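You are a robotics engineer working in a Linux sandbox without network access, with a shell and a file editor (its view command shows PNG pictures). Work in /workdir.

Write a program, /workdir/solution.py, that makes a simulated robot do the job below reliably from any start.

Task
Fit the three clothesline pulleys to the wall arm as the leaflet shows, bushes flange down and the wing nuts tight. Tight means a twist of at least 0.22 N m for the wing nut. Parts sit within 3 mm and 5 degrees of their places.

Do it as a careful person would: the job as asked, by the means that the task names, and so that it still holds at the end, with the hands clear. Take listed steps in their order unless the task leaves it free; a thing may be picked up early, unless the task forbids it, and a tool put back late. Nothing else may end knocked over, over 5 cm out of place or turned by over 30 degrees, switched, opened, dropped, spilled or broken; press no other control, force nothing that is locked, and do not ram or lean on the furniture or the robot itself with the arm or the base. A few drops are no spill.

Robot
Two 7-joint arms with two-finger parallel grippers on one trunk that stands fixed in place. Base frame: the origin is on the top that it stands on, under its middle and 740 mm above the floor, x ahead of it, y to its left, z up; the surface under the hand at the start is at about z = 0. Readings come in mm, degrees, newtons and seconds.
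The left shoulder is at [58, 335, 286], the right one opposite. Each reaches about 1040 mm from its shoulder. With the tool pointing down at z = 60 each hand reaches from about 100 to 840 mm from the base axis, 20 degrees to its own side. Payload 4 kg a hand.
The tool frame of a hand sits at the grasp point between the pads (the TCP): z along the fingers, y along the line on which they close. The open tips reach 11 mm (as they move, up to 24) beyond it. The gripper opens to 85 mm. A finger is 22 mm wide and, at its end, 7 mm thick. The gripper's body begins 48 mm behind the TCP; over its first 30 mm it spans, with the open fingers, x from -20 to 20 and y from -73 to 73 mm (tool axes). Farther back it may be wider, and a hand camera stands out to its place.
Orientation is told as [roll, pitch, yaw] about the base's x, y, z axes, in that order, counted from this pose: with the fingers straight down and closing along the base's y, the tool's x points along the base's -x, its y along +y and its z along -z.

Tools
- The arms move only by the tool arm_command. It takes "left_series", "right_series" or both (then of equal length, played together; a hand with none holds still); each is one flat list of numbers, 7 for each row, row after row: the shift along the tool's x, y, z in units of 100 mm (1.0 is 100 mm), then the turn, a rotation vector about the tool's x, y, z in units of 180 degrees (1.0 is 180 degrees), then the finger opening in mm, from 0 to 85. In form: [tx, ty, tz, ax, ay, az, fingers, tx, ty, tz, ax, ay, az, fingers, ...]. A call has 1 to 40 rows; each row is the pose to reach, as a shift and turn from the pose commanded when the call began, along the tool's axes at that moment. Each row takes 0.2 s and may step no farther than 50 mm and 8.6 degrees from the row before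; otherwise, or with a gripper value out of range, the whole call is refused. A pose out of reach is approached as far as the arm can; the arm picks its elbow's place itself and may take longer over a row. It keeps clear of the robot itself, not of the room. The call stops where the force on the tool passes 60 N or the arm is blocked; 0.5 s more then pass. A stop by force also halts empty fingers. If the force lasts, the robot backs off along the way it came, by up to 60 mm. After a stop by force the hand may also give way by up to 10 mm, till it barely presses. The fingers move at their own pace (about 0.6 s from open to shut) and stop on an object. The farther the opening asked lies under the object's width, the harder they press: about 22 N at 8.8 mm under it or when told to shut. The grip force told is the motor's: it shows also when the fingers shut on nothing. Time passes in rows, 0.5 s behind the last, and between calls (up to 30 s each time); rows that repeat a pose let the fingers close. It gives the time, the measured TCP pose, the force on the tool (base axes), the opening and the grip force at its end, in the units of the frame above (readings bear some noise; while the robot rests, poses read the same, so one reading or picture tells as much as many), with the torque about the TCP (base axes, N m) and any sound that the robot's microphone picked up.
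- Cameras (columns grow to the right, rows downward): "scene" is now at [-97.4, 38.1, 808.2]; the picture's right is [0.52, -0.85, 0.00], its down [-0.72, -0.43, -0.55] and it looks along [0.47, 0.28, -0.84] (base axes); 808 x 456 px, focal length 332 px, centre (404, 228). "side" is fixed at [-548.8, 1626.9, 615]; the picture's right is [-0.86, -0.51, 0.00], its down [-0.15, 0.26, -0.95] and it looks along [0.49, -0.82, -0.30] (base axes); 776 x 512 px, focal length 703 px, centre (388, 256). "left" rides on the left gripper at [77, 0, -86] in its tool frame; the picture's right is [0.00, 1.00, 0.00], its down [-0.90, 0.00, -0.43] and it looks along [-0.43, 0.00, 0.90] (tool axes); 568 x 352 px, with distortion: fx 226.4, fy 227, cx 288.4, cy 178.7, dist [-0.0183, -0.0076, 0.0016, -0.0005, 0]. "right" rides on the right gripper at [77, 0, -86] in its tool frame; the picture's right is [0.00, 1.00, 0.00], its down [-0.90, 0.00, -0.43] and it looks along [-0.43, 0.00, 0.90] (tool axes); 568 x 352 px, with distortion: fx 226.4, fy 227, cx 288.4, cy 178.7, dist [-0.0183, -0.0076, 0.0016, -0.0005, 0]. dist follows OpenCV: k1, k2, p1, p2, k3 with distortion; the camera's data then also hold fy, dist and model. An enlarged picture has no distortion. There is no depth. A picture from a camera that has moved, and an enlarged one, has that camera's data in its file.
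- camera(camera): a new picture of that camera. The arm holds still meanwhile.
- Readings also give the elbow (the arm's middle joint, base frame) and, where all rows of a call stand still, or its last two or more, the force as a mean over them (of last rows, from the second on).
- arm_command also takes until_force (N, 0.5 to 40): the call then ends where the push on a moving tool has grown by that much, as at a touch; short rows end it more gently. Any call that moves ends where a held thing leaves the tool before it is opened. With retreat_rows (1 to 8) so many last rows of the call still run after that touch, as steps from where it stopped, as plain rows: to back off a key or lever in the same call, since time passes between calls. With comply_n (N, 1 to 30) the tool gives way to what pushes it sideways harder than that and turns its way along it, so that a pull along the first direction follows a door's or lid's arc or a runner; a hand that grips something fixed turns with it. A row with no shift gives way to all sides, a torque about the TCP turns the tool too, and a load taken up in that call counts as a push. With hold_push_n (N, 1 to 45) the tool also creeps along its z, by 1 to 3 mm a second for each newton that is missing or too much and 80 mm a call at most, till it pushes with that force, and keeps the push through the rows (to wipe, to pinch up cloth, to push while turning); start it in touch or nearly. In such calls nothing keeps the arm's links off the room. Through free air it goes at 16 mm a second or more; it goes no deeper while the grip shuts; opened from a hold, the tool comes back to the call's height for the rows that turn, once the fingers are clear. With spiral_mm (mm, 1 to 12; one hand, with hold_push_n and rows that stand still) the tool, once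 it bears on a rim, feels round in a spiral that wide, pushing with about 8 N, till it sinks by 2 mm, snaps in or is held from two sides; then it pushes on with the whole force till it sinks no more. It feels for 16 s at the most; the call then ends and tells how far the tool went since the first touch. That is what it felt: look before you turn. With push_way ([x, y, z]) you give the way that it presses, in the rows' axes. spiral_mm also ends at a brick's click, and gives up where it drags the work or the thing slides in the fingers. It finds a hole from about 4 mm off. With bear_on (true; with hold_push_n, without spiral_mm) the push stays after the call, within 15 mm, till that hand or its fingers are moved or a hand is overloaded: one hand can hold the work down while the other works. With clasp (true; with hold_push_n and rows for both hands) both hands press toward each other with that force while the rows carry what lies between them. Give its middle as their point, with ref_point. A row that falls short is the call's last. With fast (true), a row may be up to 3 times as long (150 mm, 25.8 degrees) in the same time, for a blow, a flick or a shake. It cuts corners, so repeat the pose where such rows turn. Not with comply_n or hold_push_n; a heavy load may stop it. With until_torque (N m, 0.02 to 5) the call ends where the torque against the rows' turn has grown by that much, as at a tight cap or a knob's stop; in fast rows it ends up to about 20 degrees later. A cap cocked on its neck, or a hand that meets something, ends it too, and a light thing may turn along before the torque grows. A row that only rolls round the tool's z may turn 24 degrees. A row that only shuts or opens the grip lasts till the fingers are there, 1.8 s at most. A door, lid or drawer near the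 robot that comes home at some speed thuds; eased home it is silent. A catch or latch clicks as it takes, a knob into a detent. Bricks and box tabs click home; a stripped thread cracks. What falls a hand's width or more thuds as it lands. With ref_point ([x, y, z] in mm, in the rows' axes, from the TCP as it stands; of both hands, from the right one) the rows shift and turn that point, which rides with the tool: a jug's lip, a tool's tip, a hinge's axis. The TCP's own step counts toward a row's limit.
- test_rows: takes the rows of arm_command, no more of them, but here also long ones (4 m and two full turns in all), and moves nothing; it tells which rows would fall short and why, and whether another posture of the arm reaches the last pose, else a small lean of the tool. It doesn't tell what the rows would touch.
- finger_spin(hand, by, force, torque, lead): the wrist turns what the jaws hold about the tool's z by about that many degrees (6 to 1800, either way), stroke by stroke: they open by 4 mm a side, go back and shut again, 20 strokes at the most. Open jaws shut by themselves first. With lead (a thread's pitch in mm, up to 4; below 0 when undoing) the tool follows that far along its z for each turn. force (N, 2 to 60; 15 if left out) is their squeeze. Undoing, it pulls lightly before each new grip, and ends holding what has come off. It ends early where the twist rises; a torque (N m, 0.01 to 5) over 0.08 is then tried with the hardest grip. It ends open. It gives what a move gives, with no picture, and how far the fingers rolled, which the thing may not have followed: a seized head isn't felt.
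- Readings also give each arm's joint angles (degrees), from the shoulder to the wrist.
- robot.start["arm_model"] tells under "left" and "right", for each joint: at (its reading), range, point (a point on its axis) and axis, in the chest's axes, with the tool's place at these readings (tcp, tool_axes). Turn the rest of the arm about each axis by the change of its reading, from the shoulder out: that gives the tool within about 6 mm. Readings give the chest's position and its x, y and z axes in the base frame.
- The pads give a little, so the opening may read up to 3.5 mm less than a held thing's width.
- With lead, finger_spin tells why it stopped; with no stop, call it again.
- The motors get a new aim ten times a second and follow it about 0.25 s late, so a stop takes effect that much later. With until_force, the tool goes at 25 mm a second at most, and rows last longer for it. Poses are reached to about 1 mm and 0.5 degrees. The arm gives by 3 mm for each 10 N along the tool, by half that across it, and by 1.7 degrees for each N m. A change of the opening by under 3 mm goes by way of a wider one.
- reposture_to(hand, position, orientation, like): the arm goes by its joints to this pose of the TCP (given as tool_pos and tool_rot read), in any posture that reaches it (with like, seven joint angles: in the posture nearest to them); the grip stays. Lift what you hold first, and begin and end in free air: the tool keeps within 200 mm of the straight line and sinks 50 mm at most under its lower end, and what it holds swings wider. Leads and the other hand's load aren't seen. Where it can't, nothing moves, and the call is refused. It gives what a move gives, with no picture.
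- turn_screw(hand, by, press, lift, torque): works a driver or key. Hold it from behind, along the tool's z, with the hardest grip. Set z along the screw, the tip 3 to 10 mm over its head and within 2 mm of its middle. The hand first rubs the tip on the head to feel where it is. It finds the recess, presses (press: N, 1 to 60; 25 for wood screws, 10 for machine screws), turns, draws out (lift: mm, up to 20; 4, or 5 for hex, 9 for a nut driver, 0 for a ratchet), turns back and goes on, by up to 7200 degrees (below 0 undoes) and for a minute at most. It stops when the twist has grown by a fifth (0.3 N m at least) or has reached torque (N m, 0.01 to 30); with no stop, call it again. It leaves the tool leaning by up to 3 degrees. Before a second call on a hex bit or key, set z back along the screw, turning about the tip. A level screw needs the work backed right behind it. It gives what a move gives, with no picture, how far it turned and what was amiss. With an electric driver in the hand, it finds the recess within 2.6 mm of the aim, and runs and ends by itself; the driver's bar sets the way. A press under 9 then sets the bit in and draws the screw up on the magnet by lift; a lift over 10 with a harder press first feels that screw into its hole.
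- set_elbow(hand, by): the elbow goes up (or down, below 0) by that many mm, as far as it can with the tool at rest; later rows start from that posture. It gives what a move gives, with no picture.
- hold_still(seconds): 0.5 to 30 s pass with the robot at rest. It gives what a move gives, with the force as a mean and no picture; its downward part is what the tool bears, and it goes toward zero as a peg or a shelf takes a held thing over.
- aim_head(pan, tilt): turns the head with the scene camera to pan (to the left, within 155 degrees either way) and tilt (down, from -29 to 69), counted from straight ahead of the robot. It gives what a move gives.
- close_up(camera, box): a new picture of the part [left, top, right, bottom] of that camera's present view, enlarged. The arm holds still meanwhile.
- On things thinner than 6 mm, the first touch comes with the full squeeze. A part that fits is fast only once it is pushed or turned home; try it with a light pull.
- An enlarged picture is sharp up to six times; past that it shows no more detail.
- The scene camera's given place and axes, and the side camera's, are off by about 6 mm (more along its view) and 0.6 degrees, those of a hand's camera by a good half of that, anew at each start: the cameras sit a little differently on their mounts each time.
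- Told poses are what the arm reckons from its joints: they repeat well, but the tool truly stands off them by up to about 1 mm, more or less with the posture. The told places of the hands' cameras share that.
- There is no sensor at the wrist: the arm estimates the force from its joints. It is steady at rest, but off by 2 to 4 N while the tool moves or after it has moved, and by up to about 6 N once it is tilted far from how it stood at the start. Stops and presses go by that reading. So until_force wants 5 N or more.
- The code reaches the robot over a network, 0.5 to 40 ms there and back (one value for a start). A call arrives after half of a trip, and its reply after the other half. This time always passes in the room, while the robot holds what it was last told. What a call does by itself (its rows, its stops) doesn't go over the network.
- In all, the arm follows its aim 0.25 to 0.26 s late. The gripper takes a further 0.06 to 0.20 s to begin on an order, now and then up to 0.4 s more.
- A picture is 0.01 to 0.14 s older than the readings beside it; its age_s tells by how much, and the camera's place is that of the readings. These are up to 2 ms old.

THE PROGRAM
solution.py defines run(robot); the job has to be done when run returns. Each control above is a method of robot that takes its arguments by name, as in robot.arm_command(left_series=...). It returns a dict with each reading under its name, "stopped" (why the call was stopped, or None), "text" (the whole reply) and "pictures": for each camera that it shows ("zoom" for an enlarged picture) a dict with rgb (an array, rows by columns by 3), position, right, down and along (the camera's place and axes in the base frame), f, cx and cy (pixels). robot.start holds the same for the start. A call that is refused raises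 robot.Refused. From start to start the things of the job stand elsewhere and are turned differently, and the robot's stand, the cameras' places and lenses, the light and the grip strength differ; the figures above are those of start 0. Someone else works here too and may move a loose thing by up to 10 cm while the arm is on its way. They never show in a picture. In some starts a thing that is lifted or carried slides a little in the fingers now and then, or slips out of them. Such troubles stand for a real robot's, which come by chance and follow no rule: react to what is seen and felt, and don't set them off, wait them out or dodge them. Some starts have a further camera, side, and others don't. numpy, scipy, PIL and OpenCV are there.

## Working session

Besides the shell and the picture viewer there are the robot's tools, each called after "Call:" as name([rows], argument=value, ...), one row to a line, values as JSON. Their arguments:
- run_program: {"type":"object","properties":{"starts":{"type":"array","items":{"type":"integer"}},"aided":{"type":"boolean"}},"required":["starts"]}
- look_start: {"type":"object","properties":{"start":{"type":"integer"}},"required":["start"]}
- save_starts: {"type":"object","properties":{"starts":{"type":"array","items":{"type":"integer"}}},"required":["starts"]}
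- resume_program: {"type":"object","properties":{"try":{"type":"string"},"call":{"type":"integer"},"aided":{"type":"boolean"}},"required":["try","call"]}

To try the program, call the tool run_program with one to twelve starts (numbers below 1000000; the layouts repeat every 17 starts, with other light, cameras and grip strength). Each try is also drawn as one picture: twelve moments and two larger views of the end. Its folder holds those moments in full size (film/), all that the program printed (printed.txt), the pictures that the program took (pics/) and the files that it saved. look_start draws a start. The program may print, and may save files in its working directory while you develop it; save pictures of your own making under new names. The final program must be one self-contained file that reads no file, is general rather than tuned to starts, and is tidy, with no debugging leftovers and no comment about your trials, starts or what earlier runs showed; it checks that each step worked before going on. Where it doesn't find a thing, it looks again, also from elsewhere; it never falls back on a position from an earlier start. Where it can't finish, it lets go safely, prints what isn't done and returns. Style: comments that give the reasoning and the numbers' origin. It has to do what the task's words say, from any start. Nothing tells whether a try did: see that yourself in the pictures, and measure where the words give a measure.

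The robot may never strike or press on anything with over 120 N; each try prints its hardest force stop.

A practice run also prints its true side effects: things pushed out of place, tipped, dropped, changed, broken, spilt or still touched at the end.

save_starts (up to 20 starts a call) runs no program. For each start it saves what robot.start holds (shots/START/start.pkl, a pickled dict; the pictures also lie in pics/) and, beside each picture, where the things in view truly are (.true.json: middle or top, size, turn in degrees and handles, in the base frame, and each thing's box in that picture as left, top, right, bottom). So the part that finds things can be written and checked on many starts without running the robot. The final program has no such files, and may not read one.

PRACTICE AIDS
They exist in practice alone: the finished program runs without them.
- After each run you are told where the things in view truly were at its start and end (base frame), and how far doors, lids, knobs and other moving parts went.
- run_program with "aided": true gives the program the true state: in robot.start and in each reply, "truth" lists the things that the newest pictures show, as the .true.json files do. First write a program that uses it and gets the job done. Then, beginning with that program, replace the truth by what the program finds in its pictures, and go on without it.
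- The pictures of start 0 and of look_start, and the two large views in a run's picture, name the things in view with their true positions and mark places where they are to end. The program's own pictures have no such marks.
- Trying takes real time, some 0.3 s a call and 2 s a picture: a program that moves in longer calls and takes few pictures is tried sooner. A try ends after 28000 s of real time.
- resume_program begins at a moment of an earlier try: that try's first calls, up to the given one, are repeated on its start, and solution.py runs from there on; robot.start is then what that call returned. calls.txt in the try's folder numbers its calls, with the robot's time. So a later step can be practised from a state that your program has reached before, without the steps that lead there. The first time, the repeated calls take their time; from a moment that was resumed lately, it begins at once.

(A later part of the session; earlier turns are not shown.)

```bash
cd /workdir && ls && wc -l src/*.py && cat src/10_geometry.py src/20_shapes.py
```

```text
__pycache__
dev
pics
runs
shots
solution.py
src
start0
tmp
   110 src/10_geometry.py
   153 src/20_shapes.py
   240 src/30_vision.py
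   115 src/40_body.py
   236 src/50_world.py
   176 src/60_robot.py
   228 src/70_moves.py
   140 src/75_finding.py
   293 src/80_survey.py
   422 src/90_job.py
  2113 total
import itertools
from collections import namedtuple
from contextlib import suppress
from dataclasses import dataclass, field, replace
from functools import lru_cache, partial

import cv2
import numpy as np
from scipy.optimize import least_squares, linear_sum_assignment
from scipy.sparse.csgraph import dijkstra
from scipy.spatial.distance import cdist
from scipy.spatial.transform import Rotation

# ---------------------------------------------------------------------------
# Frames. A pose is a 4 x 4 matrix; lengths are in mm and angles in degrees.
# ---------------------------------------------------------------------------

X, Y, Z = np.eye(3)
FINGERS_DOWN = np.diag([-1.0, 1.0, -1.0])  # the tool's axes at roll = pitch = yaw = 0


def frame(position=(0, 0, 0), axes=None):
    pose = np.eye(4)
    pose[:3, 3] = position
    if axes is not None:
        pose[:3, :3] = axes
    return pose


def turn(vector):
    """The rotation matrix of a rotation vector."""
    return Rotation.from_rotvec(vector, degrees=True).as_matrix()


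def turn_of(axes):
    """The rotation vector of a rotation matrix."""
    return Rotation.from_matrix(axes).as_rotvec(degrees=True)


def apply(pose, points):
    return np.asarray(points, float) @ pose[:3, :3].T + pose[:3, 3]


def inverse(pose):
    return frame(-pose[:3, :3].T @ pose[:3, 3], pose[:3, :3].T)


def shifted(pose, by):
    return frame(pose[:3, 3] + by, pose[:3, :3])


def upright(x, y, z=0.0, yaw=0.0):
    return frame((x, y, z), turn(yaw * Z))


def turned_about(pose, pivot, vector):
    """The pose after a turn about an axis through the pivot."""
    rotation = turn(vector)
    return frame(pivot - rotation @ pivot, rotation) @ pose


def levelled(pose):
    """The pose with its z set upright by the shortest turn."""
    axis = unit(np.cross(pose[:3, 2], Z))
    return turned_about(pose, pose[:3, 3], axis * tilt(pose))


def tilt(pose):
    return angle_between(pose[:3, 2], Z)


def heading(vector):
    return np.degrees(np.arctan2(vector[1], vector[0]))


def angle_between(a, b):
    return np.degrees(np.arccos(np.clip(unit(a) @ unit(b), -1, 1)))


def wrapped(angle, period=360.0):
    return (angle + period / 2) % period - period / 2


def length(vectors):
    return np.linalg.norm(vectors, axis=-1)


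def unit(vectors):
    return vectors / np.maximum(length(vectors)[..., None], 1e-9)


def apart(a, b):
    """The distance between two poses as seen from above."""
    return length(a[:2, 3] - b[:2, 3])


def span(half, step):
    """Steps from -half to half, with 0 among them."""
    count = int(round(half / step))
    return np.arange(-count, count + 1) * step


def grid(step, *half_vectors):
    """All vectors, step apart, within plus and minus each of the given ones."""
    points = np.zeros((1, 3))
    for half in half_vectors:
        points = (points[:, None] + span(length(half), step)[:, None] * unit(half)).reshape(-1, 3)
    return points


# ---------------------------------------------------------------------------
# Solid models of the things, for fitting their edges to pictures.
# ---------------------------------------------------------------------------


def in_polygon(polygon, a, b):
    inside = np.zeros(a.shape, bool)
    for (a0, b0), (a1, b1) in zip(polygon, np.roll(polygon, -1, 0)):
        if b0 != b1:
            inside ^= ((b0 > b) != (b1 > b)) & (a < a0 + (b - b0) * (a1 - a0) / (b1 - b0))
    return inside


def line_points(start, end, spacing):
    """Points along a line and its direction at each."""
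    count = max(1, int(length(end - start) / spacing))
    share = (np.arange(count)[:, None] + 0.5) / count
    return start + (end - start) * share, np.tile(unit(end - start), (count, 1))


class Turned:
    """A body turned about z, from its (radius, height) profile, outer side rising."""

    def __init__(self, profile, spacing=1.0):
        self.profile = np.array(profile, float)
        self.spacing = spacing
        self.corners = np.array([turn(angle * Z) @ (r, 0, z) for r, z in profile for angle in range(0, 360, 15)])

    def contains(self, points):
        return in_polygon(self.profile, length(points[..., :2]), points[..., 2])

    def edges(self, eye):
        for (r, z), (next_r, next_z) in zip(self.profile, np.roll(self.profile, -1, 0)):
            angle = np.linspace(0, 2 * np.pi, int(2 * np.pi * r / self.spacing), endpoint=False)
            outward = np.c_[np.cos(angle), np.sin(angle), 0 * angle]
            yield outward * r + z * Z, np.cross(Z, outward)
            if next_z - z > 2:
                # The outline of a cone lies where its tangent plane holds the eye.
                cosine = (r + (next_r - r) * (eye[2] - z) / (next_z - z)) / length(eye[:2])
                if abs(cosine) < 1:
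                    for side in (-1, 1):
                        way = turn((heading(eye) + side * np.degrees(np.arccos(cosine))) * Z) @ X
                        yield line_points(way * r + z * Z, way * next_r + next_z * Z, self.spacing)


class Slab:
    """A convex (y, z) outline drawn out along x, with its edges rounded by a radius."""

    def __init__(self, outline, x_range, rounding=0.0, spacing=1.0):
        self.outline = np.array(outline, float)
        self.x_range = x_range
        self.rounding = rounding
        self.spacing = spacing
        corners = np.c_[np.zeros(len(outline)), self.outline]
        sides = list(zip(corners, np.roll(corners, -1, 0)))
        normals = [unit(np.cross(b - a, X)) for a, b in sides]
        normals = [n * np.sign(n @ (a - corners.mean(0))) for n, (a, _) in zip(normals, sides)]
        low, high = x_range[0] * X, x_range[1] * X
        self.corners = np.vstack([corners + low, corners + high])
        self.creases = []  # the ends of each edge and the normals of its two faces
        for k, (a, b) in enumerate(sides):
            self.creases += [(a + low, b + low, normals[k], -X), (a + high, b + high, normals[k], X),
                             (a + low, a + high, normals[k], normals[k - 1])]

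    def contains(self, points):
        # The core alone counts, or the slab would hide its own rounded outline.
        margin = self.rounding / 2
        inside = (points[..., 0] > self.x_range[0] + margin) & (points[..., 0] < self.x_range[1] - margin)
        for start, _, normal, _ in self.creases[::3]:
            inside &= (points - start) @ normal < -margin
        return inside

    def edges(self, eye):
        for start, end, first, second in self.creases:
            sight = eye - (start + end) / 2
            faces_seen = int(sight @ first > 0) + int(sight @ second > 0)
            # A rounded edge is sharp in a picture only where it is the outline.
            if faces_seen == 1 or (faces_seen == 2 and not self.rounding):
                outward = unit(np.cross(end - start, sight))
                outward *= np.sign(outward @ (first + second))
                inset = self.rounding * (outward - (first + second) / (1 + first @ second))
                trim = unit(end - start) * self.rounding
                yield line_points(start + trim + inset, end - trim + inset, self.spacing)


def block(x_range, y_range, z_range, **options):
    (y0, y1), (z0, z1) = y_range, z_range
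    return Slab([(y0, z0), (y1, z0), (y1, z1), (y0, z1)], x_range, **options)


class Shape:
    """Solids that make up one thing, each of them hiding the others' edges."""

    def __init__(self, *solids, bore=0.0):
        self.solids = solids
        self.bore = bore  # the radius of a hole along z through all of them
        self.corners = np.vstack([solid.corners for solid in solids])
        self.radius = length(self.corners[:, :2]).max()
        self.middle = (self.corners.min(0) + self.corners.max(0)) / 2

    def contains(self, points):
        return np.any([solid.contains(points) for solid in self.solids], 0) & (length(points[..., :2]) >= self.bore)

    def hides(self, points, eye):
        # Sight lines are sampled finely next to the point and coarsely farther off.
        return self.contains(points[:, None] + unit(eye - points)[:, None] * np.geomspace(0.5, 110, 64)[:, None]).any(1)

    def edges(self, eye):
        pieces = [piece for solid in self.solids for piece in solid.edges(eye)]
        points, tangents = (np.vstack(column) for column in zip(*pieces))
        seen = ~self.hides(points, eye)
        return points[seen], tangents[seen]


class Placed:
    """A shape at a pose, as one solid of a greater shape."""

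    def __init__(self, shape, pose):
        self.shape, self.pose = shape, pose
        self.corners = apply(pose, shape.corners)

    def contains(self, points):
        return self.shape.contains(apply(inverse(self.pose), points))

    def edges(self, eye):
        points, tangents = self.shape.edges(apply(inverse(self.pose), eye))
        yield apply(self.pose, points[::4]), tangents[::4] @ self.pose[:3, :3].T


# All sizes below were measured on enlarged pictures of the things. Each part's frame has
# its origin under its bore and z along the bore; a guard's legs and a nut's wings lie along y.
BUSH = Shape(Turned([(4.4, 0), (12, 0), (12, 3), (7.5, 3), (7.5, 23), (6.5, 24), (4.4, 24)]))
SHEAVE = Shape(Turned([(7.9, 1.2), (9.1, 0), (24, 0), (24, 4), (19, 9), (24, 14), (24, 18),
                       (9.1, 18), (7.9, 16.8)], spacing=1.5))
GUARD = Shape(block((-13.9, 13.9), (-31, 31), (31.4, 36)),
              block((-13.6, 13.6), (-31.2, -27.7), (0, 34), rounding=1.0),
              block((-13.6, 13.6), (27.7, 31.2), (0, 34), rounding=1.0),
              Turned([(4.77, 36)], spacing=0.4), Turned([(4.77, 31.4)], spacing=0.4), bore=4.77)
WING = [(6, 10.9), (7, 3), (12.7, 3.6), (20.4, 13.9), (19.9, 17.9), (18.6, 21.3), (12.2, 21.1)]
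NUT = Shape(Turned([(4.3, 0), (9.55, 0), (7.86, 11), (4.3, 11)], spacing=0.6),
            Slab(WING, (-2, 2), rounding=0.7),
            Slab([(-y, z) for y, z in WING], (-2, 2), rounding=0.7))

# The wall arm's frame lies on the table under the middle stud, x away from the wall plate.
STUD_X = (-105.0, 0.0, 105.0)
DECK_Z, STUD_TOP_Z = 16.0, 55.0
WALL_ARM = Shape(block((-180, 140), (-27, 27), (0, DECK_Z), spacing=4),
                 block((-185, -180), (-45, 45), (0, 80), spacing=4))
# A stud is plain up to z = 39.5 and bright above, where its thread is.
STUD = Shape(Turned([(0, DECK_Z), (3.9, DECK_Z), (3.9, 39.5), (3.9, 53.5), (2.8, STUD_TOP_Z),
                     (0, STUD_TOP_Z)], spacing=0.6))
```

```bash
cd /workdir && cat src/30_vision.py src/40_body.py
```

```text
# ---------------------------------------------------------------------------
# Fitting a model to a picture: a coarse search on a grid, then least squares.
# ---------------------------------------------------------------------------


def shrunk(image, by):
    return cv2.resize(image, None, fx=1 / by, fy=1 / by, interpolation=cv2.INTER_AREA)


class Sight:
    """What a camera takes in from a pose (x right, y down, z along the view)."""

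    def __init__(self, pose, f, centre, size):
        self.pose, self.f, self.centre, self.size = pose, f, centre, size
        self.eye = pose[:3, 3]
        self.blocked = np.zeros(size[::-1], np.uint8)
        self.scale = f / self.eye[2]  # pixels per mm, about, on the table

    def depth(self, points):
        return (points - self.eye) @ self.pose[:3, 2]

    def pixels_per_mm(self, points):
        return self.f / np.maximum(self.depth(points), 1.0)

    def project(self, points):
        return (points - self.eye) @ self.pose[:3, :2] * self.pixels_per_mm(points)[..., None] + self.centre

    def on_level(self, pixels, z):
        """Where the sight lines of these pixels come down to the height z."""
        local = (np.asarray(pixels, float) - self.centre) / self.f
        rays = local @ self.pose[:3, :2].T + self.pose[:3, 2]
        return self.eye + rays * (z - self.eye[2]) / np.minimum(rays[..., 2:], -1e-3)

    def shows(self, pixels, margin=0.0):
        return np.all((pixels >= margin) & (pixels <= self.size - 1 - margin), -1)

    def sees(self, points, margin=0.0):
        """Whether the points, and margin mm round them, are in the picture and not blocked."""
        free = cv2.distanceTransform(np.pad(1 - self.blocked, 1), cv2.DIST_L2, 3)
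        column, row = np.clip(self.project(points).round() + 1, 0, self.size + 1).astype(int).T
        return free[row, column].T > margin * self.pixels_per_mm(points)

    def block(self, points):
        """Marks what the hull of these points covers as not to be looked at."""
        ahead = points[self.depth(points) > 10]
        if len(ahead) > 2:
            cv2.fillConvexPoly(self.blocked, cv2.convexHull(self.project(ahead).round().astype(np.int32)), 1)

    def block_balls(self, balls, margin):
        # The balls' outlines are widened by a sixth, to fill the notches between them.
        balls = balls[length(balls[:, :3] - self.eye) > 1.5 * balls[:, 3]]
        rays = unit(balls[:, None, :3] - self.eye)
        across = unit(np.cross(rays, self.pose[:3, 1]))
        angles = np.linspace(0, 2 * np.pi, 12, endpoint=False)[:, None]
        rings = across * np.cos(angles) + np.cross(rays, across) * np.sin(angles)
        for outline in balls[:, None, :3] + rings * (balls[:, None, 3:] * 7 / 6 + margin):
            self.block(outline)


class View(Sight):
    """An undistorted picture. mounting is the camera's true pose, seen from its told one."""

    def __init__(self, picture, mounting=np.eye(4)):
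        self.rgb = picture["rgb"]
        axes = np.c_[picture["right"], picture["down"], picture["along"]]
        self.told = frame(picture["position"], Rotation.from_matrix(axes).as_matrix())
        centre = np.array([picture["cx"], picture["cy"]]) - 0.5  # as an array index
        super().__init__(self.told @ mounting, picture["f"], centre, np.array(self.rgb.shape[1::-1]))
        # The root evens out the strength of edges between light and shade.
        self.tone = 16 * np.sqrt(self.rgb.astype(np.float32) + 8)
        self.smooth = cv2.GaussianBlur(self.tone, (0, 0), 1.0)
        self.heeded = np.ones(self.blocked.shape, np.float32)  # edges elsewhere give no support
        self.fields = {}

    def levels(self):
        """The logarithms of red, green and blue: shade and colour cast only add to these."""
        return np.log(cv2.GaussianBlur(self.rgb.astype(np.float32), (0, 0), 0.8) + 8)

    def sample(self, image, points):
        """The image's values at rows of points; NaN where these are not seen."""
        image = np.where(self.blocked, np.nan, image).astype(np.float32)
        return cv2.remap(image, self.project(points).astype(np.float32), None, cv2.INTER_LINEAR, borderValue=np.nan)

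    def normals(self, points, tangents):
        """The pixels of edge points and the normals of their edges in the picture."""
        pixels = self.project(points)
        along = unit(self.project(points + 0.1 * tangents) - pixels)
        return pixels, np.stack([-along[..., 1], along[..., 0]], -1)

    def edge_field(self, coarseness):
        """The way edges run at each pixel, as cosine and sine of twice their normal's angle.

        Any clear edge counts about 1, so that glare and shadow weigh no more than a faint
        outline. The picture is shrunk by about the coarseness, which is returned as well.
        """
        shrink = 2 ** (max(0, round(2 * np.log2(coarseness))) / 2)
        if shrink not in self.fields:
            small = cv2.GaussianBlur(shrunk(self.tone, shrink), (0, 0), 0.7)
            gx, gy = (cv2.Sobel(small, cv2.CV_32F, *order, scale=1 / 8) for order in ((1, 0), (0, 1)))
            xx, yy, xy = (gx * gx).sum(2), (gy * gy).sum(2), (gx * gy).sum(2)
            # 4 tone steps a pixel is a few times the cameras' grain.
            weight = shrunk(self.heeded, shrink) / (xx + yy + 4.0 ** 2)
            self.fields[shrink] = np.pad(np.dstack([(xx - yy) * weight, 2 * xy * weight]), ((1, 1), (1, 1), (0, 0)))
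        return self.fields[shrink], shrink

    def support(self, points, tangents, shifts, coarseness):
        """How well the picture bears out these edges (0 to 1), for each shift of them."""
        edges, shrink = self.edge_field(coarseness)
        _, normal = self.normals(points, tangents)
        wanted = np.c_[normal[:, 0] ** 2 - normal[:, 1] ** 2, 2 * normal[:, 0] * normal[:, 1]]
        pixels = (self.project(points + shifts[:, None]) + 0.5) / shrink + 0.5
        found = cv2.remap(edges, pixels.astype(np.float32), None, cv2.INTER_LINEAR)
        # Each way that edges run counts about the same, or any long line would bear out much.
        weight = 1 / (0.1 + (wanted @ wanted.T > 0.8).mean(1))
        return (found * wanted).sum(2) @ weight / weight.sum()

    def nearest_edges(self, pixels, normals, reach):
        """The offset along each normal to the likeliest edge, and how clear that is (0 to 1)."""
        offsets = span(reach + 1, 0.5)
        line = pixels[:, None] + normals[:, None] * offsets[:, None]
        beside = np.c_[-normals[:, 1], normals[:, 0]][:, None]
        tone = sum(cv2.remap(self.smooth, (line + k * beside).astype(np.float32), None, cv2.INTER_LINEAR)
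                   for k in (-1.5, 0, 1.5)) / 3
        slope = length(tone[:, 2:] - tone[:, :-2])
        before, here, after = slope[:, :-2], slope[:, 1:-1], slope[:, 2:]
        offsets = offsets[2:-2]
        clearness = here ** 2 / (here ** 2 + 5.0 ** 2) * ((here >= before) & (here >= after))
        best = np.arange(len(pixels)), (clearness * np.exp(-0.7 * (offsets / reach) ** 2)).argmax(1)
        bend = np.minimum(before[best] - 2 * here[best] + after[best], -1e-6)
        peak = offsets[best[1]] + 0.25 * np.clip((before[best] - after[best]) / bend, -1, 1)
        return peak, clearness[best] * self.shows(pixels, reach + 2)


def edges_in_view(view, shape, pose, screens=()):
    """The shape's edges (in its own frame) that none of the (shape, pose) screens hides."""
    points, tangents = shape.edges(apply(inverse(pose), view.eye))
    seen = view.sees(apply(pose, points))
    for screen, place in screens:
        back = inverse(place)
        seen &= ~screen.hides(apply(back @ pose, points), apply(back, view.eye))
    return points[seen], tangents[seen]


def search(view, shape, poses, shifts, step, screens=()):
    """Tries each pose at all shifts, which lie step apart; returns its best (support, pose), best first."""
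    found = [(0.0, poses[len(poses) // 2])]
    for pose in poses:
        points, tangents = edges_in_view(view, shape, pose, screens)
        if len(points) < 10:
            continue
        keep = slice(None, None, 1 + len(points) // 250)
        support = view.support(apply(pose, points[keep]), tangents[keep] @ pose[:3, :3].T, shifts,
                               0.6 * step * view.pixels_per_mm(pose[:3, 3]))
        found.append((support.max(), shifted(pose, shifts[support.argmax()])))
    return sorted(found, key=lambda entry: -entry[0])


def best_fit(fits):
    return max(fits, key=lambda entry: entry[0])


def refine(view, shape, pose, leeway, screens=(), axes=np.eye(3), reach=0.8):
    """Draws the shape's edges onto the picture's; returns (support, pose).

    leeway holds the expected errors of the given pose: three shifts and three turns in axes.
    reach is how far off (mm) an edge is first looked for.
    """
    def moved(change):
        return frame(pose[:3, 3] + axes @ change[:3], turn(axes @ change[3:]) @ pose[:3, :3])

    change = np.zeros(6)
    scale = view.pixels_per_mm(pose[:3, 3])
    for share in (1.0, 0.7, 0.5, 0.3, 0.2):
        pixel_reach = max(2.0, reach * scale * share)
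        now = moved(change)
        points, tangents = edges_in_view(view, shape, now, screens)
        if len(points) < 10:
            return 0.0, pose
        pixels, normals = view.normals(apply(now, points), tangents @ now[:3, :3].T)
        offsets, clearness = view.nearest_edges(pixels, normals, pixel_reach)
        targets = pixels + normals * offsets[:, None]

        def misses(trial):
            return ((view.project(apply(moved(trial), points)) - targets) * normals).sum(1)

        for _ in range(4):
            miss = misses(change)
            slopes = np.stack([(misses(change + 0.01 * k) - miss) / 0.01 for k in np.eye(6)], 1)
            # Neighbours err together, so all points count as 20 measurements of 0.3 pixels.
            weight = clearness / (1 + (3 * miss / pixel_reach) ** 2) * 20 / len(points) / 0.3 ** 2
            firmness = 1 / np.square(leeway)
            change = change - np.linalg.solve(slopes.T * weight @ slopes + np.diag(firmness),
                                              slopes.T @ (weight * miss) + firmness * change)
    now = moved(change)
    support = view.support(apply(now, points), tangents @ now[:3, :3].T, np.zeros((1, 3)), 0.2 * scale)
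    return support[0], now


def locate(view, shape, pose, shifts, leeway, turns=(), screens=(), axes=np.eye(3)):
    """Finds the shape within plus and minus the shift and turn vectors; returns (support, pose)."""
    def search_round(pose, shifts, turns, step):
        vectors = grid(np.degrees(1.5 * step / shape.radius), *turns)
        poses = [turned_about(pose, apply(pose, shape.middle), vector) for vector in vectors]
        return search(view, shape, poses, grid(step, *shifts), step, screens)

    # Any coarser, and the shape's edges would blur into each other and into its shadow.
    step = max(min(length(shifts[0]) / 8, shape.radius / 14), 1 / view.pixels_per_mm(pose[:3, 3]))
    near = [unit(half) * step * 4 / 3 for half in shifts], [unit(half) * np.degrees(step / shape.radius) for half in turns]
    _, pose = best_fit(search_round(rough, *near, step / 3)[0] for _, rough in search_round(pose, shifts, turns, step)[:3])
    return refine(view, shape, pose, leeway, screens, axes, reach=max(0.8, step * 2 / 3))


def find_outline(view, image, outline, contrast, yaws, places, band):
    """Finds a flat outline within which the image is higher by about the contrast than outside.

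    It is tried at all yaws and places, by points that lie band mm to either side of it.
    Returns (score from -1 to 1, pose).
    """
    sides = list(zip(outline, np.roll(outline, -1, 0)))
    spacing = sum(length(b - a) for a, b in sides) / 64
    points, tangents = (np.vstack(column) for column in zip(*[line_points(a, b, spacing) for a, b in sides]))
    outward = np.cross(tangents, unit(np.cross(outline[1] - outline[0], outline[2] - outline[1])))

    def best_of(yaws, places, band):
        found = []
        for yaw in yaws:
            inner, outer = (view.sample(image, (points + side * band * outward) @ turn(yaw * Z).T + places[:, None])
                            for side in (-1, 1))
            scores = np.nansum(np.clip((inner - outer) / contrast, -1, 1), 1) / len(points)
            found.append((scores.max(), yaw, places[scores.argmax()]))
        return best_fit(found)

    score, yaw, place = best_of(yaws, places, band)
    for share in (1 / 2, 1 / 4):
        step, yaw_step = band * share / 2, (yaws[1] - yaws[0]) * share / 2
        score, yaw, place = best_of(yaw + span(6 * yaw_step, yaw_step), place + grid(step, 6 * step * X, 6 * step * Y),
                                    max(band * share, 2 / view.pixels_per_mm(place)))
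    return score, upright(*place, yaw)


# ---------------------------------------------------------------------------
# The robot's body: joint angles for a pose, and the room that an arm takes up.
# ---------------------------------------------------------------------------

# From robot.start["arm_model"], without the joints' sideways offsets of about 10 mm. That is
# close enough to judge reach and clearance; the robot itself finds the exact angles.
SHOULDERS = {"left": np.array([60.0, 330.0, 286.0]), "right": np.array([60.0, -330.0, 286.0])}
UPPER_ARM, FOREARM, WRIST_TO_TCP = 420.8, 314.3, 309.5
JOINT_SENSE = {"left": np.array([-1, 1, 1, 1, 1, 1, 1]), "right": np.array([1, 1, -1, 1, -1, 1, -1])}
# Well inside the joints' ranges, so that the small moves at a pose meet no limit.
JOINTS_LOW = np.array([-160, -100, -150, 22, -150, 12, -145])
JOINTS_HIGH = np.array([160, 100, 150, 142, 150, 110, 145])
PAD_HALF_WIDTH, FINGER_THICKNESS = 11.0, 7.0
FINGER_SPARE = 14.0  # the fingers open this much wider than what they take or leave
LINK_BALLS = 16  # so many of an arm's balls stand for its two long links; the hand's follow


def frames(positions, axes):
    poses = np.tile(np.eye(4), (len(positions), 1, 1))
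    poses[:, :3, 3], poses[:, :3, :3] = positions, axes
    return poses


def swing(about_z, about_y):
    return Rotation.from_euler("ZY", np.c_[about_z, about_y], degrees=True).as_matrix()


def bearings(vectors):
    """The two angles of the swing that turns z onto each unit vector."""
    return heading(vectors.T), np.degrees(np.arccos(np.clip(vectors[:, 2], -1, 1)))


def arm_at(hand, joints):
    """The elbow's places and the tool's poses for rows of joint angles."""
    angle = (joints * JOINT_SENSE[hand]).T
    upper = swing(angle[0], angle[1])
    fore = upper @ swing(angle[2], angle[3])
    tool = fore @ swing(angle[4], angle[5]) @ swing(angle[6] + 180, 0 * angle[6])
    elbows = SHOULDERS[hand] + UPPER_ARM * upper[:, :, 2]
    return elbows, frames(elbows + FOREARM * fore[:, :, 2] + WRIST_TO_TCP * tool[:, :, 2], tool)


def joints_for(hand, poses, swivel=0.0):
    """Joint angles for each tool pose, with the elbow swung by swivel from straight up."""
    reach = poses[:, :3, 3] - WRIST_TO_TCP * poses[:, :3, 2] - SHOULDERS[hand]
    distance, way = length(reach)[:, None], unit(reach)
    along = np.clip((UPPER_ARM ** 2 - FOREARM ** 2 + distance ** 2) / (2 * distance), -UPPER_ARM, UPPER_ARM)
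    up = unit(Z - way * way[:, 2:])
    aside = np.cos(np.radians(swivel)) * up + np.sin(np.radians(swivel)) * np.cross(way, up)
    elbows = way * along + aside * np.sqrt(UPPER_ARM ** 2 - along ** 2)
    angles, axes = [], np.eye(3)[None]
    for link in (unit(elbows), unit(reach - elbows), poses[:, :3, 2]):
        angles += bearings((link[:, None] @ axes)[:, 0])
        if len(angles) == 2:
            # An elbow behind the shoulder leans back, rather than the arm turning round.
            behind = (elbows[:, :2] * way[:, :2]).sum(1) < 0
            angles = [wrapped(angles[0] + 180 * behind), np.where(behind, -angles[1], angles[1])]
        axes = axes @ swing(*angles[-2:])
    angles.append(heading(-(poses[:, None, :3, 0] @ axes)[:, 0].T))
    return np.transpose(angles) * JOINT_SENSE[hand]


def in_range(joints):
    return np.all((joints >= JOINTS_LOW) & (joints <= JOINTS_HIGH), -1)


def tip_reach(opening):
    """How far the finger tips stand beyond the TCP: 11 mm when open, 24 when shut.

    Between these they move on the arc of their links, which are 57 mm long.
    """
    return 11 + (np.sqrt(57.15 ** 2 - (opening / 2 - 4.9) ** 2) - 43) * 13 / 14.1


def balls_along(start, end, radius):
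    """Balls (x, y, z, radius) that fill a rod."""
    count = 2 + int(length(np.subtract(end, start)) / radius)
    return np.c_[np.linspace(start, end, count), np.full(count, radius)]


@lru_cache(64)
def hand_balls(opening):
    """The hand in its tool frame: the told sizes, and beyond them what the cameras show."""
    tip, gap = tip_reach(opening), opening / 2
    rods = [((0, 0, -85), (0, 0, -140), 40), ((0, 0, -170), (0, 0, -WRIST_TO_TCP), 48),
            ((76, 0, -92), (45, 0, -125), 24), ((-38, 0, -88), (-38, 0, -120), 22),
            ((55, -28, -175), (55, 28, -175), 26)]
    for side in (-1, 1):
        rods += [((-7, side * (gap + 4), tip - z), (7, side * (gap + 4), tip - z), 4) for z in (4, 11)]
        rods += [((-5, side * (gap + 6), tip - z), (5, side * (gap + 6), tip - z), 7) for z in (21, 32)]
        rods += [((0, side * (gap + 12), tip - 48), (0, side * (36 + gap * 0.4), -72), 17)]
    return np.vstack([balls_along(*rod) for rod in rods])


def arm_balls(hand, elbows, poses, carried):
    """For each posture, the balls of both long links and those carried in the tool's frame."""
    share = np.linspace(0, 1, LINK_BALLS // 2)[:, None]
    wrists = poses[:, :3, 3] - WRIST_TO_TCP * poses[:, :3, 2]
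    links = [a[:, None] + (b - a)[:, None] * share for a, b in ((SHOULDERS[hand][None], elbows), (elbows, wrists))]
    tool = carried[:, :3] @ poses[:, :3, :3].transpose(0, 2, 1) + poses[:, None, :3, 3]
    radii = np.r_[np.full(LINK_BALLS, 54.0), carried[:, 3]]
    return np.dstack([np.hstack(links + [tool]), np.tile(radii, (len(poses), 1))])


def pedestal_balls(hand):
    return balls_along(SHOULDERS[hand] * (1, 1, 0), SHOULDERS[hand], 52)


# The mast stands at the origin on a round foot with a bracket, and leans back to the head.
MAST_BALLS = np.vstack([balls_along((0, 0, 0), (0, 0, 40), 56), balls_along((-100, 0, 85), (62, 0, 85), 32),
                        balls_along((-15, 0, 100), (-170, 0, 760), 28), [(-165, 0, 850, 100)]])
TRUNK_BALLS = np.vstack([MAST_BALLS, *map(pedestal_balls, SHOULDERS)])
NO_BALLS = np.zeros((0, 4))
```

```bash
cd /workdir && cat src/50_world.py src/60_robot.py
```

```text
# ---------------------------------------------------------------------------
# What is known of the things on the table, and how near the robot comes to them.
# ---------------------------------------------------------------------------


# A way to hold a part: its width across the pads, the points between them that they should
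# cover, the turn of the line on which they close from the part's y, and the height in the
# part's frame that the fingers stay above.
Hold = namedtuple("Hold", "width touch yaw floor_z", defaults=(0, -np.inf))


@dataclass(frozen=True, eq=False)
class Kind:
    name: str
    shape: Shape
    half: tuple      # the half sizes of its footprint along x and y, inside the rounding
    rounding: float
    height: float
    period: float    # the turn about its bore that leaves it the same; 0 if it is round
    seat_z: float    # the height of its base when it has been put on its stud
    holds: tuple     # the first is the usual one, the others serve where it lies awkwardly
    rests: tuple     # its axes as it can lie on a table: upright, on its side, and in other ways

    def yaws(self):
        """The turns about its bore that leave it the same."""
        return np.arange(0, 360, self.period or 15)

    def radius(self):
        return np.hypot(*self.half) + self.rounding

    def turns(self, angle):
        """The turn about the upright that a search has to cover."""
        return [angle * Z] if self.period else []

    def lying(self, axes, place):
        """Its pose on the table with these axes, and with its middle over the place."""
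        return frame((*(place - axes @ self.shape.middle)[:2], -(self.shape.corners @ axes[2]).min()), axes)

    def balls(self):
        radius = min(self.half) + self.rounding
        end = Y * (max(self.half) + self.rounding - radius)
        return np.vstack([balls_along(z * Z - end, z * Z + end, radius)
                          for z in (min(radius, self.height / 2), max(self.height - radius, self.height / 2))])

    def grip(self, hold, lean, ups=(Z,)):
        """The load of a hand that leans about its closing line; None if the pads would miss it.

        ups are the directions, in the part's frame, that point up where it is taken and left:
        the finger tips keep 1.5 mm off the table there, and the rest of the hand must clear it too.
        Short of that the pads cover the hold's points as well as may be, with up to 6 mm to spare.
        """
        axes = turn(hold.yaw * Z) @ turn(lean * Y) @ FINGERS_DOWN
        offsets = grid(0.5, 14 * X, 20 * Z)
        tips = np.mean(hold.touch, 0) + offsets @ axes.T
        outside = (hold.width + FINGER_SPARE) / 2 + FINGER_THICKNESS
        fingers = np.array(list(itertools.product((-PAD_HALF_WIDTH, PAD_HALF_WIDTH), (-outside, outside), (0, -35))))
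        corners = tips[:, None] + fingers @ axes.T
        allowed = corners[..., 2].min(1) >= hold.floor_z
        tables = [(up, (self.shape.corners @ up).min()) for up in ups]
        for up, level in tables:
            allowed &= (corners @ up).min(1) >= level + 1.5 - 1e-6
        x, _, z = np.moveaxis((hold.touch - tips[:, None]) @ axes, -1, 0)
        cover = np.clip(np.minimum(PAD_HALF_WIDTH - np.abs(x), -z), 0, 6).mean(1) * allowed
        best = np.argmax(cover - 0.02 * length(offsets))
        tool = frame(tips[best] - tip_reach(hold.width) * axes[:, 2], axes)
        hand = hand_balls(hold.width + FINGER_SPARE)
        if cover[best] < 1.5 or any((apply(tool, hand[:, :3]) @ up - hand[:, 3]).min() < level + 1 for up, level in tables):
            return None
        return Load(self, inverse(tool), hold.width)


def on_bore(*heights):
    return np.outer(heights, Z)


def tipped(angle, roll=0):
    """The axes of a part that is rolled about its bore and then tipped over."""
    return turn(angle * Y) @ turn(roll * Z)


# The flange lies on the deck and the sheave on the flange (3 mm); the guard's plate lies on the
# bush (24 mm). A nut first rests on the stud's chamfer. A bush is held by its barrel or flange,
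# a sheave by both rims, a guard by its legs or across its plate, and a nut by its wing tips or
# hub. The rests are the faces of each shape's hull on which it would not topple.
BUSHES = Kind("bush", BUSH, (0, 0), 12, 24, 0, DECK_Z,
              (Hold(15, on_bore(13, 18, 23), floor_z=5), Hold(24, on_bore(1.5))),
              (tipped(0), tipped(103), tipped(180)))
SHEAVES = Kind("sheave", SHEAVE, (0, 0), 24, 18, 0, DECK_Z + 3, (Hold(48, on_bore(3, 16)),), (tipped(0), tipped(90)))
GUARDS = Kind("guard", GUARD, (14, 31.5), 0, 36, 180, DECK_Z + 24 - 31.4,
              (Hold(63, grid(8, 8 * X, 8 * Z) * (0.6, 1, 1) + 26 * Z), Hold(28, grid(5, 5 * Y) + 33 * Z, yaw=90)),
              (tipped(0), tipped(90), tipped(180), tipped(90, 90)))
NUTS = Kind("wing nut", NUT, (0, 11), 10, 22, 180, STUD_TOP_Z - 2.5,
            (Hold(41, on_bore(14, 18)), Hold(18, on_bore(4, 9), yaw=90)),
            (tipped(0), tipped(120), tipped(100, 10), tipped(100, -10), tipped(49, 90)))
KINDS = (BUSHES, SHEAVES, GUARDS, NUTS)  # in the leaflet's order
NUT_TIGHT_Z = GUARDS.seat_z + GUARDS.height
PITCH = 1.25  # of the M8 studs

TABLE_HALF = (400, 700)
# The leaflet's board leans back by 145 mm over its height of 262 mm; its prop ends at 193 mm.
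LEAFLET_HALF_WIDTH, LEAFLET_TOP, LEAFLET_DEPTH = 210, np.array([145.0, 0.0, 262.0]), 193
# Nothing that lies on the table, wherever it may be put, is higher than the wall plate.
CLUTTER_Z = 82
# How far off a camera may place a thing, from its told errors and its distance to the table.
HEAD_ERROR, HAND_ERROR = 45.0, 10.0


@dataclass(eq=False)
class Part:
    kind: Kind
    pose: np.ndarray

    def middle(self):
        return apply(self.pose, self.kind.shape.middle)

    def stands(self):
        """Whether it stands upright on the table."""
        return tilt(self.pose) < 1 and self.pose[2, 3] < 1

    def screen(self):
        return self.kind.shape, self.pose

    def solid(self):
        (x, y), kind = self.kind.half, self.kind
        return solid(self.pose, (-x, x), (-y, y), (0, kind.height), kind.rounding)


@dataclass(eq=False)
class Load(Part):
    """A part in a hand, with its pose in the tool's frame."""
    width: float  # across the pads

    def opening(self):
        return self.width + FINGER_SPARE


Solid = namedtuple("Solid", "pose half rounding")  # a box, widened all round its z by the rounding


def solid(pose, x_range, y_range, z_range, rounding=0.0):
    low, high = np.transpose([x_range, y_range, z_range])
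    return Solid(pose @ frame((low + high) / 2), (high - low) / 2, rounding)


def points_in(box, margin=0.0):
    shares = np.array(list(itertools.product(np.linspace(-1, 1, 4), repeat=3)))
    return apply(box.pose, shares * (box.half + (box.rounding, box.rounding, 0) + margin))


def gaps(balls, solids):
    """The distance from each ball to the nearest solid; below 0 where it is in one."""
    nearest = np.full(balls.shape[:-1], np.inf)
    for box in solids:
        x, y, z = np.moveaxis(np.abs(apply(inverse(box.pose), balls[..., :3])) - box.half, -1, 0)
        nearest = np.minimum(nearest, corner_gap(corner_gap(x, y) - box.rounding, z))
    return nearest - balls[..., 3]


def corner_gap(a, b):
    return np.hypot(np.maximum(a, 0), np.maximum(b, 0)) + np.minimum(np.maximum(a, b), 0)


def ball_gaps(balls, others):
    """The distance from each ball to the nearest of the other balls."""
    distances = cdist(balls[..., :3].reshape(-1, 3), others[:, :3]) - others[:, 3]
    return distances.min(1, initial=np.inf).reshape(balls.shape[:-1]) - balls[..., 3]


@dataclass
class World:
    table: np.ndarray = None    # its middle, with x toward the wall behind the leaflet
    leaflet: np.ndarray = None  # the middle of its lower edge, with x toward its back
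    doubt: float = HEAD_ERROR   # how far off the leaflet may be
    wall_arm: np.ndarray = None
    wall_arm_sure: bool = False
    slid: np.ndarray = field(default_factory=lambda: 0 * X)  # how far the robot has moved the wall arm
    loose: list = field(default_factory=list)
    fitted: tuple = field(default_factory=lambda: ([], [], []))  # each stud's parts, in its frame
    unchecked: set = field(default_factory=set)                  # studs that may hold one part more
    tight: set = field(default_factory=set)

    def stud(self, index, z=0.0):
        return self.wall_arm @ frame((STUD_X[index], 0, z))

    def stud_through(self, part):
        """The stud that the part is on, or None."""
        return next((index for index in range(3) if apart(self.stud(index), part.pose) < 10), None)

    def stack(self, index):
        return [Part(part.kind, self.stud(index) @ part.pose) for part in self.fitted[index]]

    def stacks(self):
        return [part for index in range(3) for part in self.stack(index)]

    def assembly(self):
        """The shape of the wall arm with all that is fitted to it."""
        return Shape(*WALL_ARM.solids, *[Placed(part.kind.shape, shifted(part.pose, x * X))
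                                         for x, parts in zip(STUD_X, self.fitted) for part in parts])

    def next_kind(self, index):
        return KINDS[len(self.fitted[index])]

    def lacking(self, kind):
        return [index for index, parts in enumerate(self.fitted) if len(parts) <= KINDS.index(kind)]

    def of_kind(self, kind):
        return [part for part in self.loose if part.kind is kind]

    def misses(self, kind):
        return len(self.of_kind(kind)) < len(self.lacking(kind))

    def leaflet_solids(self, margin=0.0):
        wide = (-LEAFLET_HALF_WIDTH - margin, LEAFLET_HALF_WIDTH + margin)
        board = self.leaflet @ frame(axes=turn(Y * angle_between(LEAFLET_TOP, Z)))
        return [solid(board, (-margin, 20), wide, (-margin, length(LEAFLET_TOP) + margin)),
                solid(self.leaflet, (LEAFLET_TOP[0] / 2, LEAFLET_DEPTH + margin), wide, (0, LEAFLET_TOP[2] / 2))]

    def room_solids(self):
        """The leaflet, and the walls along the table's back and its right end."""
        far, (deep, wide) = 2000, np.subtract(TABLE_HALF, HEAD_ERROR)
        return self.leaflet_solids(self.doubt) + [solid(self.table, (deep, far), (-far, far), (0, far)),
                                                  solid(self.table, (-far, far), (-far, -wide), (0, far))]

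    def wall_arm_solids(self, but_stud=None):
        """The deck first, then all that rises above it."""
        solids = [solid(self.wall_arm, (-180, 140), (-27, 27), (0, DECK_Z)),
                  solid(self.wall_arm, (-185, -180), (-45, 45), (0, 80))]
        for index in set(range(3)) - {but_stud}:
            solids += [solid(self.stud(index), (0, 0), (0, 0), (0, STUD_TOP_Z), 4)]
            solids += [part.solid() for part in self.stack(index)]
        return solids

    def clutter_solids(self, but_part=None, but_stud=None):
        return self.wall_arm_solids(but_stud) + [part.solid() for part in self.loose if part is not but_part]


# ---------------------------------------------------------------------------
# The robot's controls: cameras and arms.
# ---------------------------------------------------------------------------


class Trouble(Exception):
    """A step did not work out. The job looks again and tries anew."""


class Link:
    """Passes calls on to the robot and keeps the newest of each reading."""

    def __init__(self, robot):
        self.robot = robot
        self.readings = dict(robot.start)

    def call(self, control, **arguments):
        try:
            reply = getattr(self.robot, control)(**arguments)
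        except self.robot.Refused as refusal:
            raise Trouble(f"{control} was refused: {refusal}") from refusal
        self.readings.update(reply)
        return reply


class HandCamera:
    """Takes enlarged pictures only, as these have no distortion."""

    def __init__(self, arm):
        self.arm = arm
        self.first = View(arm.link.robot.start["pictures"][arm.hand])
        self.on_hand = inverse(arm.pose()) @ self.first.told
        self.mounting = np.eye(4)
        self.calibrated = False

    def sight(self, tool_pose):
        return Sight(tool_pose @ self.on_hand @ self.mounting, self.first.f, self.first.centre, self.first.size)

    def cut(self, middle, zoom):
        """A picture of the view about this pixel. Beyond six times it would get no sharper."""
        self.arm.settle()
        extent = np.round(self.first.size / np.clip(zoom, 1, 6))
        low = np.clip(np.round(middle - extent / 2), 0, self.first.size - extent)
        reply = self.arm.link.call("close_up", camera=self.arm.hand, box=[int(v) for v in (*low, *(low + extent))])
        return View(reply["pictures"]["zoom"], self.mounting)

    def whole(self):
        return self.cut(self.first.centre, 1)

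    def around(self, point, radius):
        sight = self.sight(self.arm.pose())
        return self.cut(sight.project(point), sight.size[1] / (2 * radius * sight.pixels_per_mm(point)))


class Arm:
    def __init__(self, link, hand):
        self.link, self.hand = link, hand
        # Rows count from the pose last commanded, which the arm trails while it moves or presses.
        self.aim = self.pose()
        self.at_rest = True
        self.fingers = 85.0
        self.load = None
        self.camera = HandCamera(self)

    def reading(self, name):
        return np.array(self.link.readings[f"{self.hand}_{name}"], float)

    def pose(self):
        axes = Rotation.from_euler("xyz", self.reading("tool_rot"), degrees=True).as_matrix()
        return frame(self.reading("tool_pos"), axes @ FINGERS_DOWN)

    def joints(self):
        return self.reading("joint angles")

    def opening(self):
        return float(self.reading("opening"))

    def carried_balls(self):
        return carried_balls(self.opening(), self.load)

    def balls(self):
        return arm_balls(self.hand, self.reading("elbow")[None], self.pose()[None], self.carried_balls())[0]

    def held(self):
        """Its load, with its pose in the base frame."""
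        return Part(self.load.kind, self.pose() @ self.load.pose)

    def finger_screen(self):
        """The fingers as a (shape, pose) that hides what lies behind them."""
        gap, tip = self.opening() / 2, tip_reach(self.opening())
        return Shape(*[block((-11.5, 11.5), sorted((side * (gap + 0.2), side * (gap + 9))), (tip - 60, tip + 0.5))
                       for side in (1, -1)]), self.pose()

    def settle(self):
        """Lets the arm come to rest, as a picture is a little older than the readings."""
        if not self.at_rest:
            self.link.call("hold_still", seconds=0.5)
            self.at_rest = True

    def has_lost_load(self):
        return self.load is not None and self.opening() < 3

    def conclude(self, reply, goal, by_touch=False):
        """Notes where a move has left the arm; tells whether it ended early."""
        stopped = bool(reply["stopped"])
        # The arm keeps within 1 mm and 0.5 degrees of its aim, and gives 3 mm for each 10 N.
        error = inverse(goal) @ self.pose()
        short = length(error[:3, 3]) > 8 or length(turn_of(error[:3, :3])) > 4
        self.aim, self.at_rest = self.pose() if stopped or short else goal, False
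        if self.has_lost_load():
            raise Trouble(f"the {self.load.kind.name} has left the {self.hand} hand")
        if (stopped and not by_touch) or (short and not stopped):
            raise Trouble(f"the {self.hand} arm did not get there: {reply['stopped'] or 'out of reach'}")
        return stopped

    def follow(self, poses, **feeling):
        """Runs a row for each pose; tells whether they ended early."""
        series = []
        for pose in poses:
            step = inverse(self.aim) @ pose
            series += [*step[:3, 3] / 100, *turn_of(step[:3, :3]) / 180, self.fingers]
        reply = self.link.call("arm_command", **{f"{self.hand}_series": [float(v) for v in series]}, **feeling)
        return self.conclude(reply, poses[-1], bool(feeling))

    def move(self, *goals, stride=20.0, **feeling):
        """Goes straight from goal to goal, by stride mm and 8 degrees a row at the most."""
        poses = [self.aim]
        for goal in goals:
            start = poses[-1]
            step = inverse(start) @ goal
            shift, vector = step[:3, 3], turn_of(step[:3, :3])
            count = 1 + int(max(length(shift) / stride, length(vector) / 8))
            poses += [start @ frame(shift * k / count, turn(vector * k / count)) for k in range(1, count + 1)]
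        return any(self.follow(poses[first:first + 40], **feeling) for first in range(1, len(poses), 40))

    def feel(self, *goals, stride=5.0):
        """Goes slowly; tells whether it touched something. The force reading errs by up to 4 N."""
        return self.move(*goals, stride=stride, until_force=9.0)

    def swing(self, pivot, angle):
        """Turns the hand about the upright through the pivot."""
        count = 1 + int(abs(angle) / 8)
        self.follow([turned_about(self.aim, pivot, Z * angle * k / count) for k in range(1, count + 1)])

    def roll(self, angle, **feeling):
        """Turns the hand about its own z; a positive angle tightens a nut."""
        # The last joint makes 70 degrees a second; beyond that the whole arm would swing along.
        count = 1 + int(abs(angle) / 12)
        return self.follow([self.aim @ upright(0, 0, 0, angle * k / count) for k in range(1, count + 1)], **feeling)

    def set_fingers(self, opening):
        opening = min(opening, 85.0)
        if opening != self.fingers:
            self.fingers = opening
            self.follow([self.aim])

    def close_on(self, width):
        """Shuts the fingers; tells whether they hold that width. It reads up to 3.5 mm less."""
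        self.set_fingers(0)
        return -4 < self.opening() - width < 2.5

    def reposture(self, goal, joints):
        angles = Rotation.from_matrix(goal[:3, :3] @ FINGERS_DOWN).as_euler("xyz", degrees=True)
        reply = self.link.call("reposture_to", hand=self.hand, position=goal[:3, 3].tolist(),
                               orientation=angles.tolist(), like=joints.tolist())
        self.conclude(reply, goal)


def carried_balls(opening, load):
    """The balls of a hand and of the part that it holds, in the tool's frame."""
    if not load:
        return hand_balls(opening)
    held = load.kind.balls()
    return np.vstack([hand_balls(opening), np.c_[apply(load.pose, held[:, :3]), held[:, 3]]])
```

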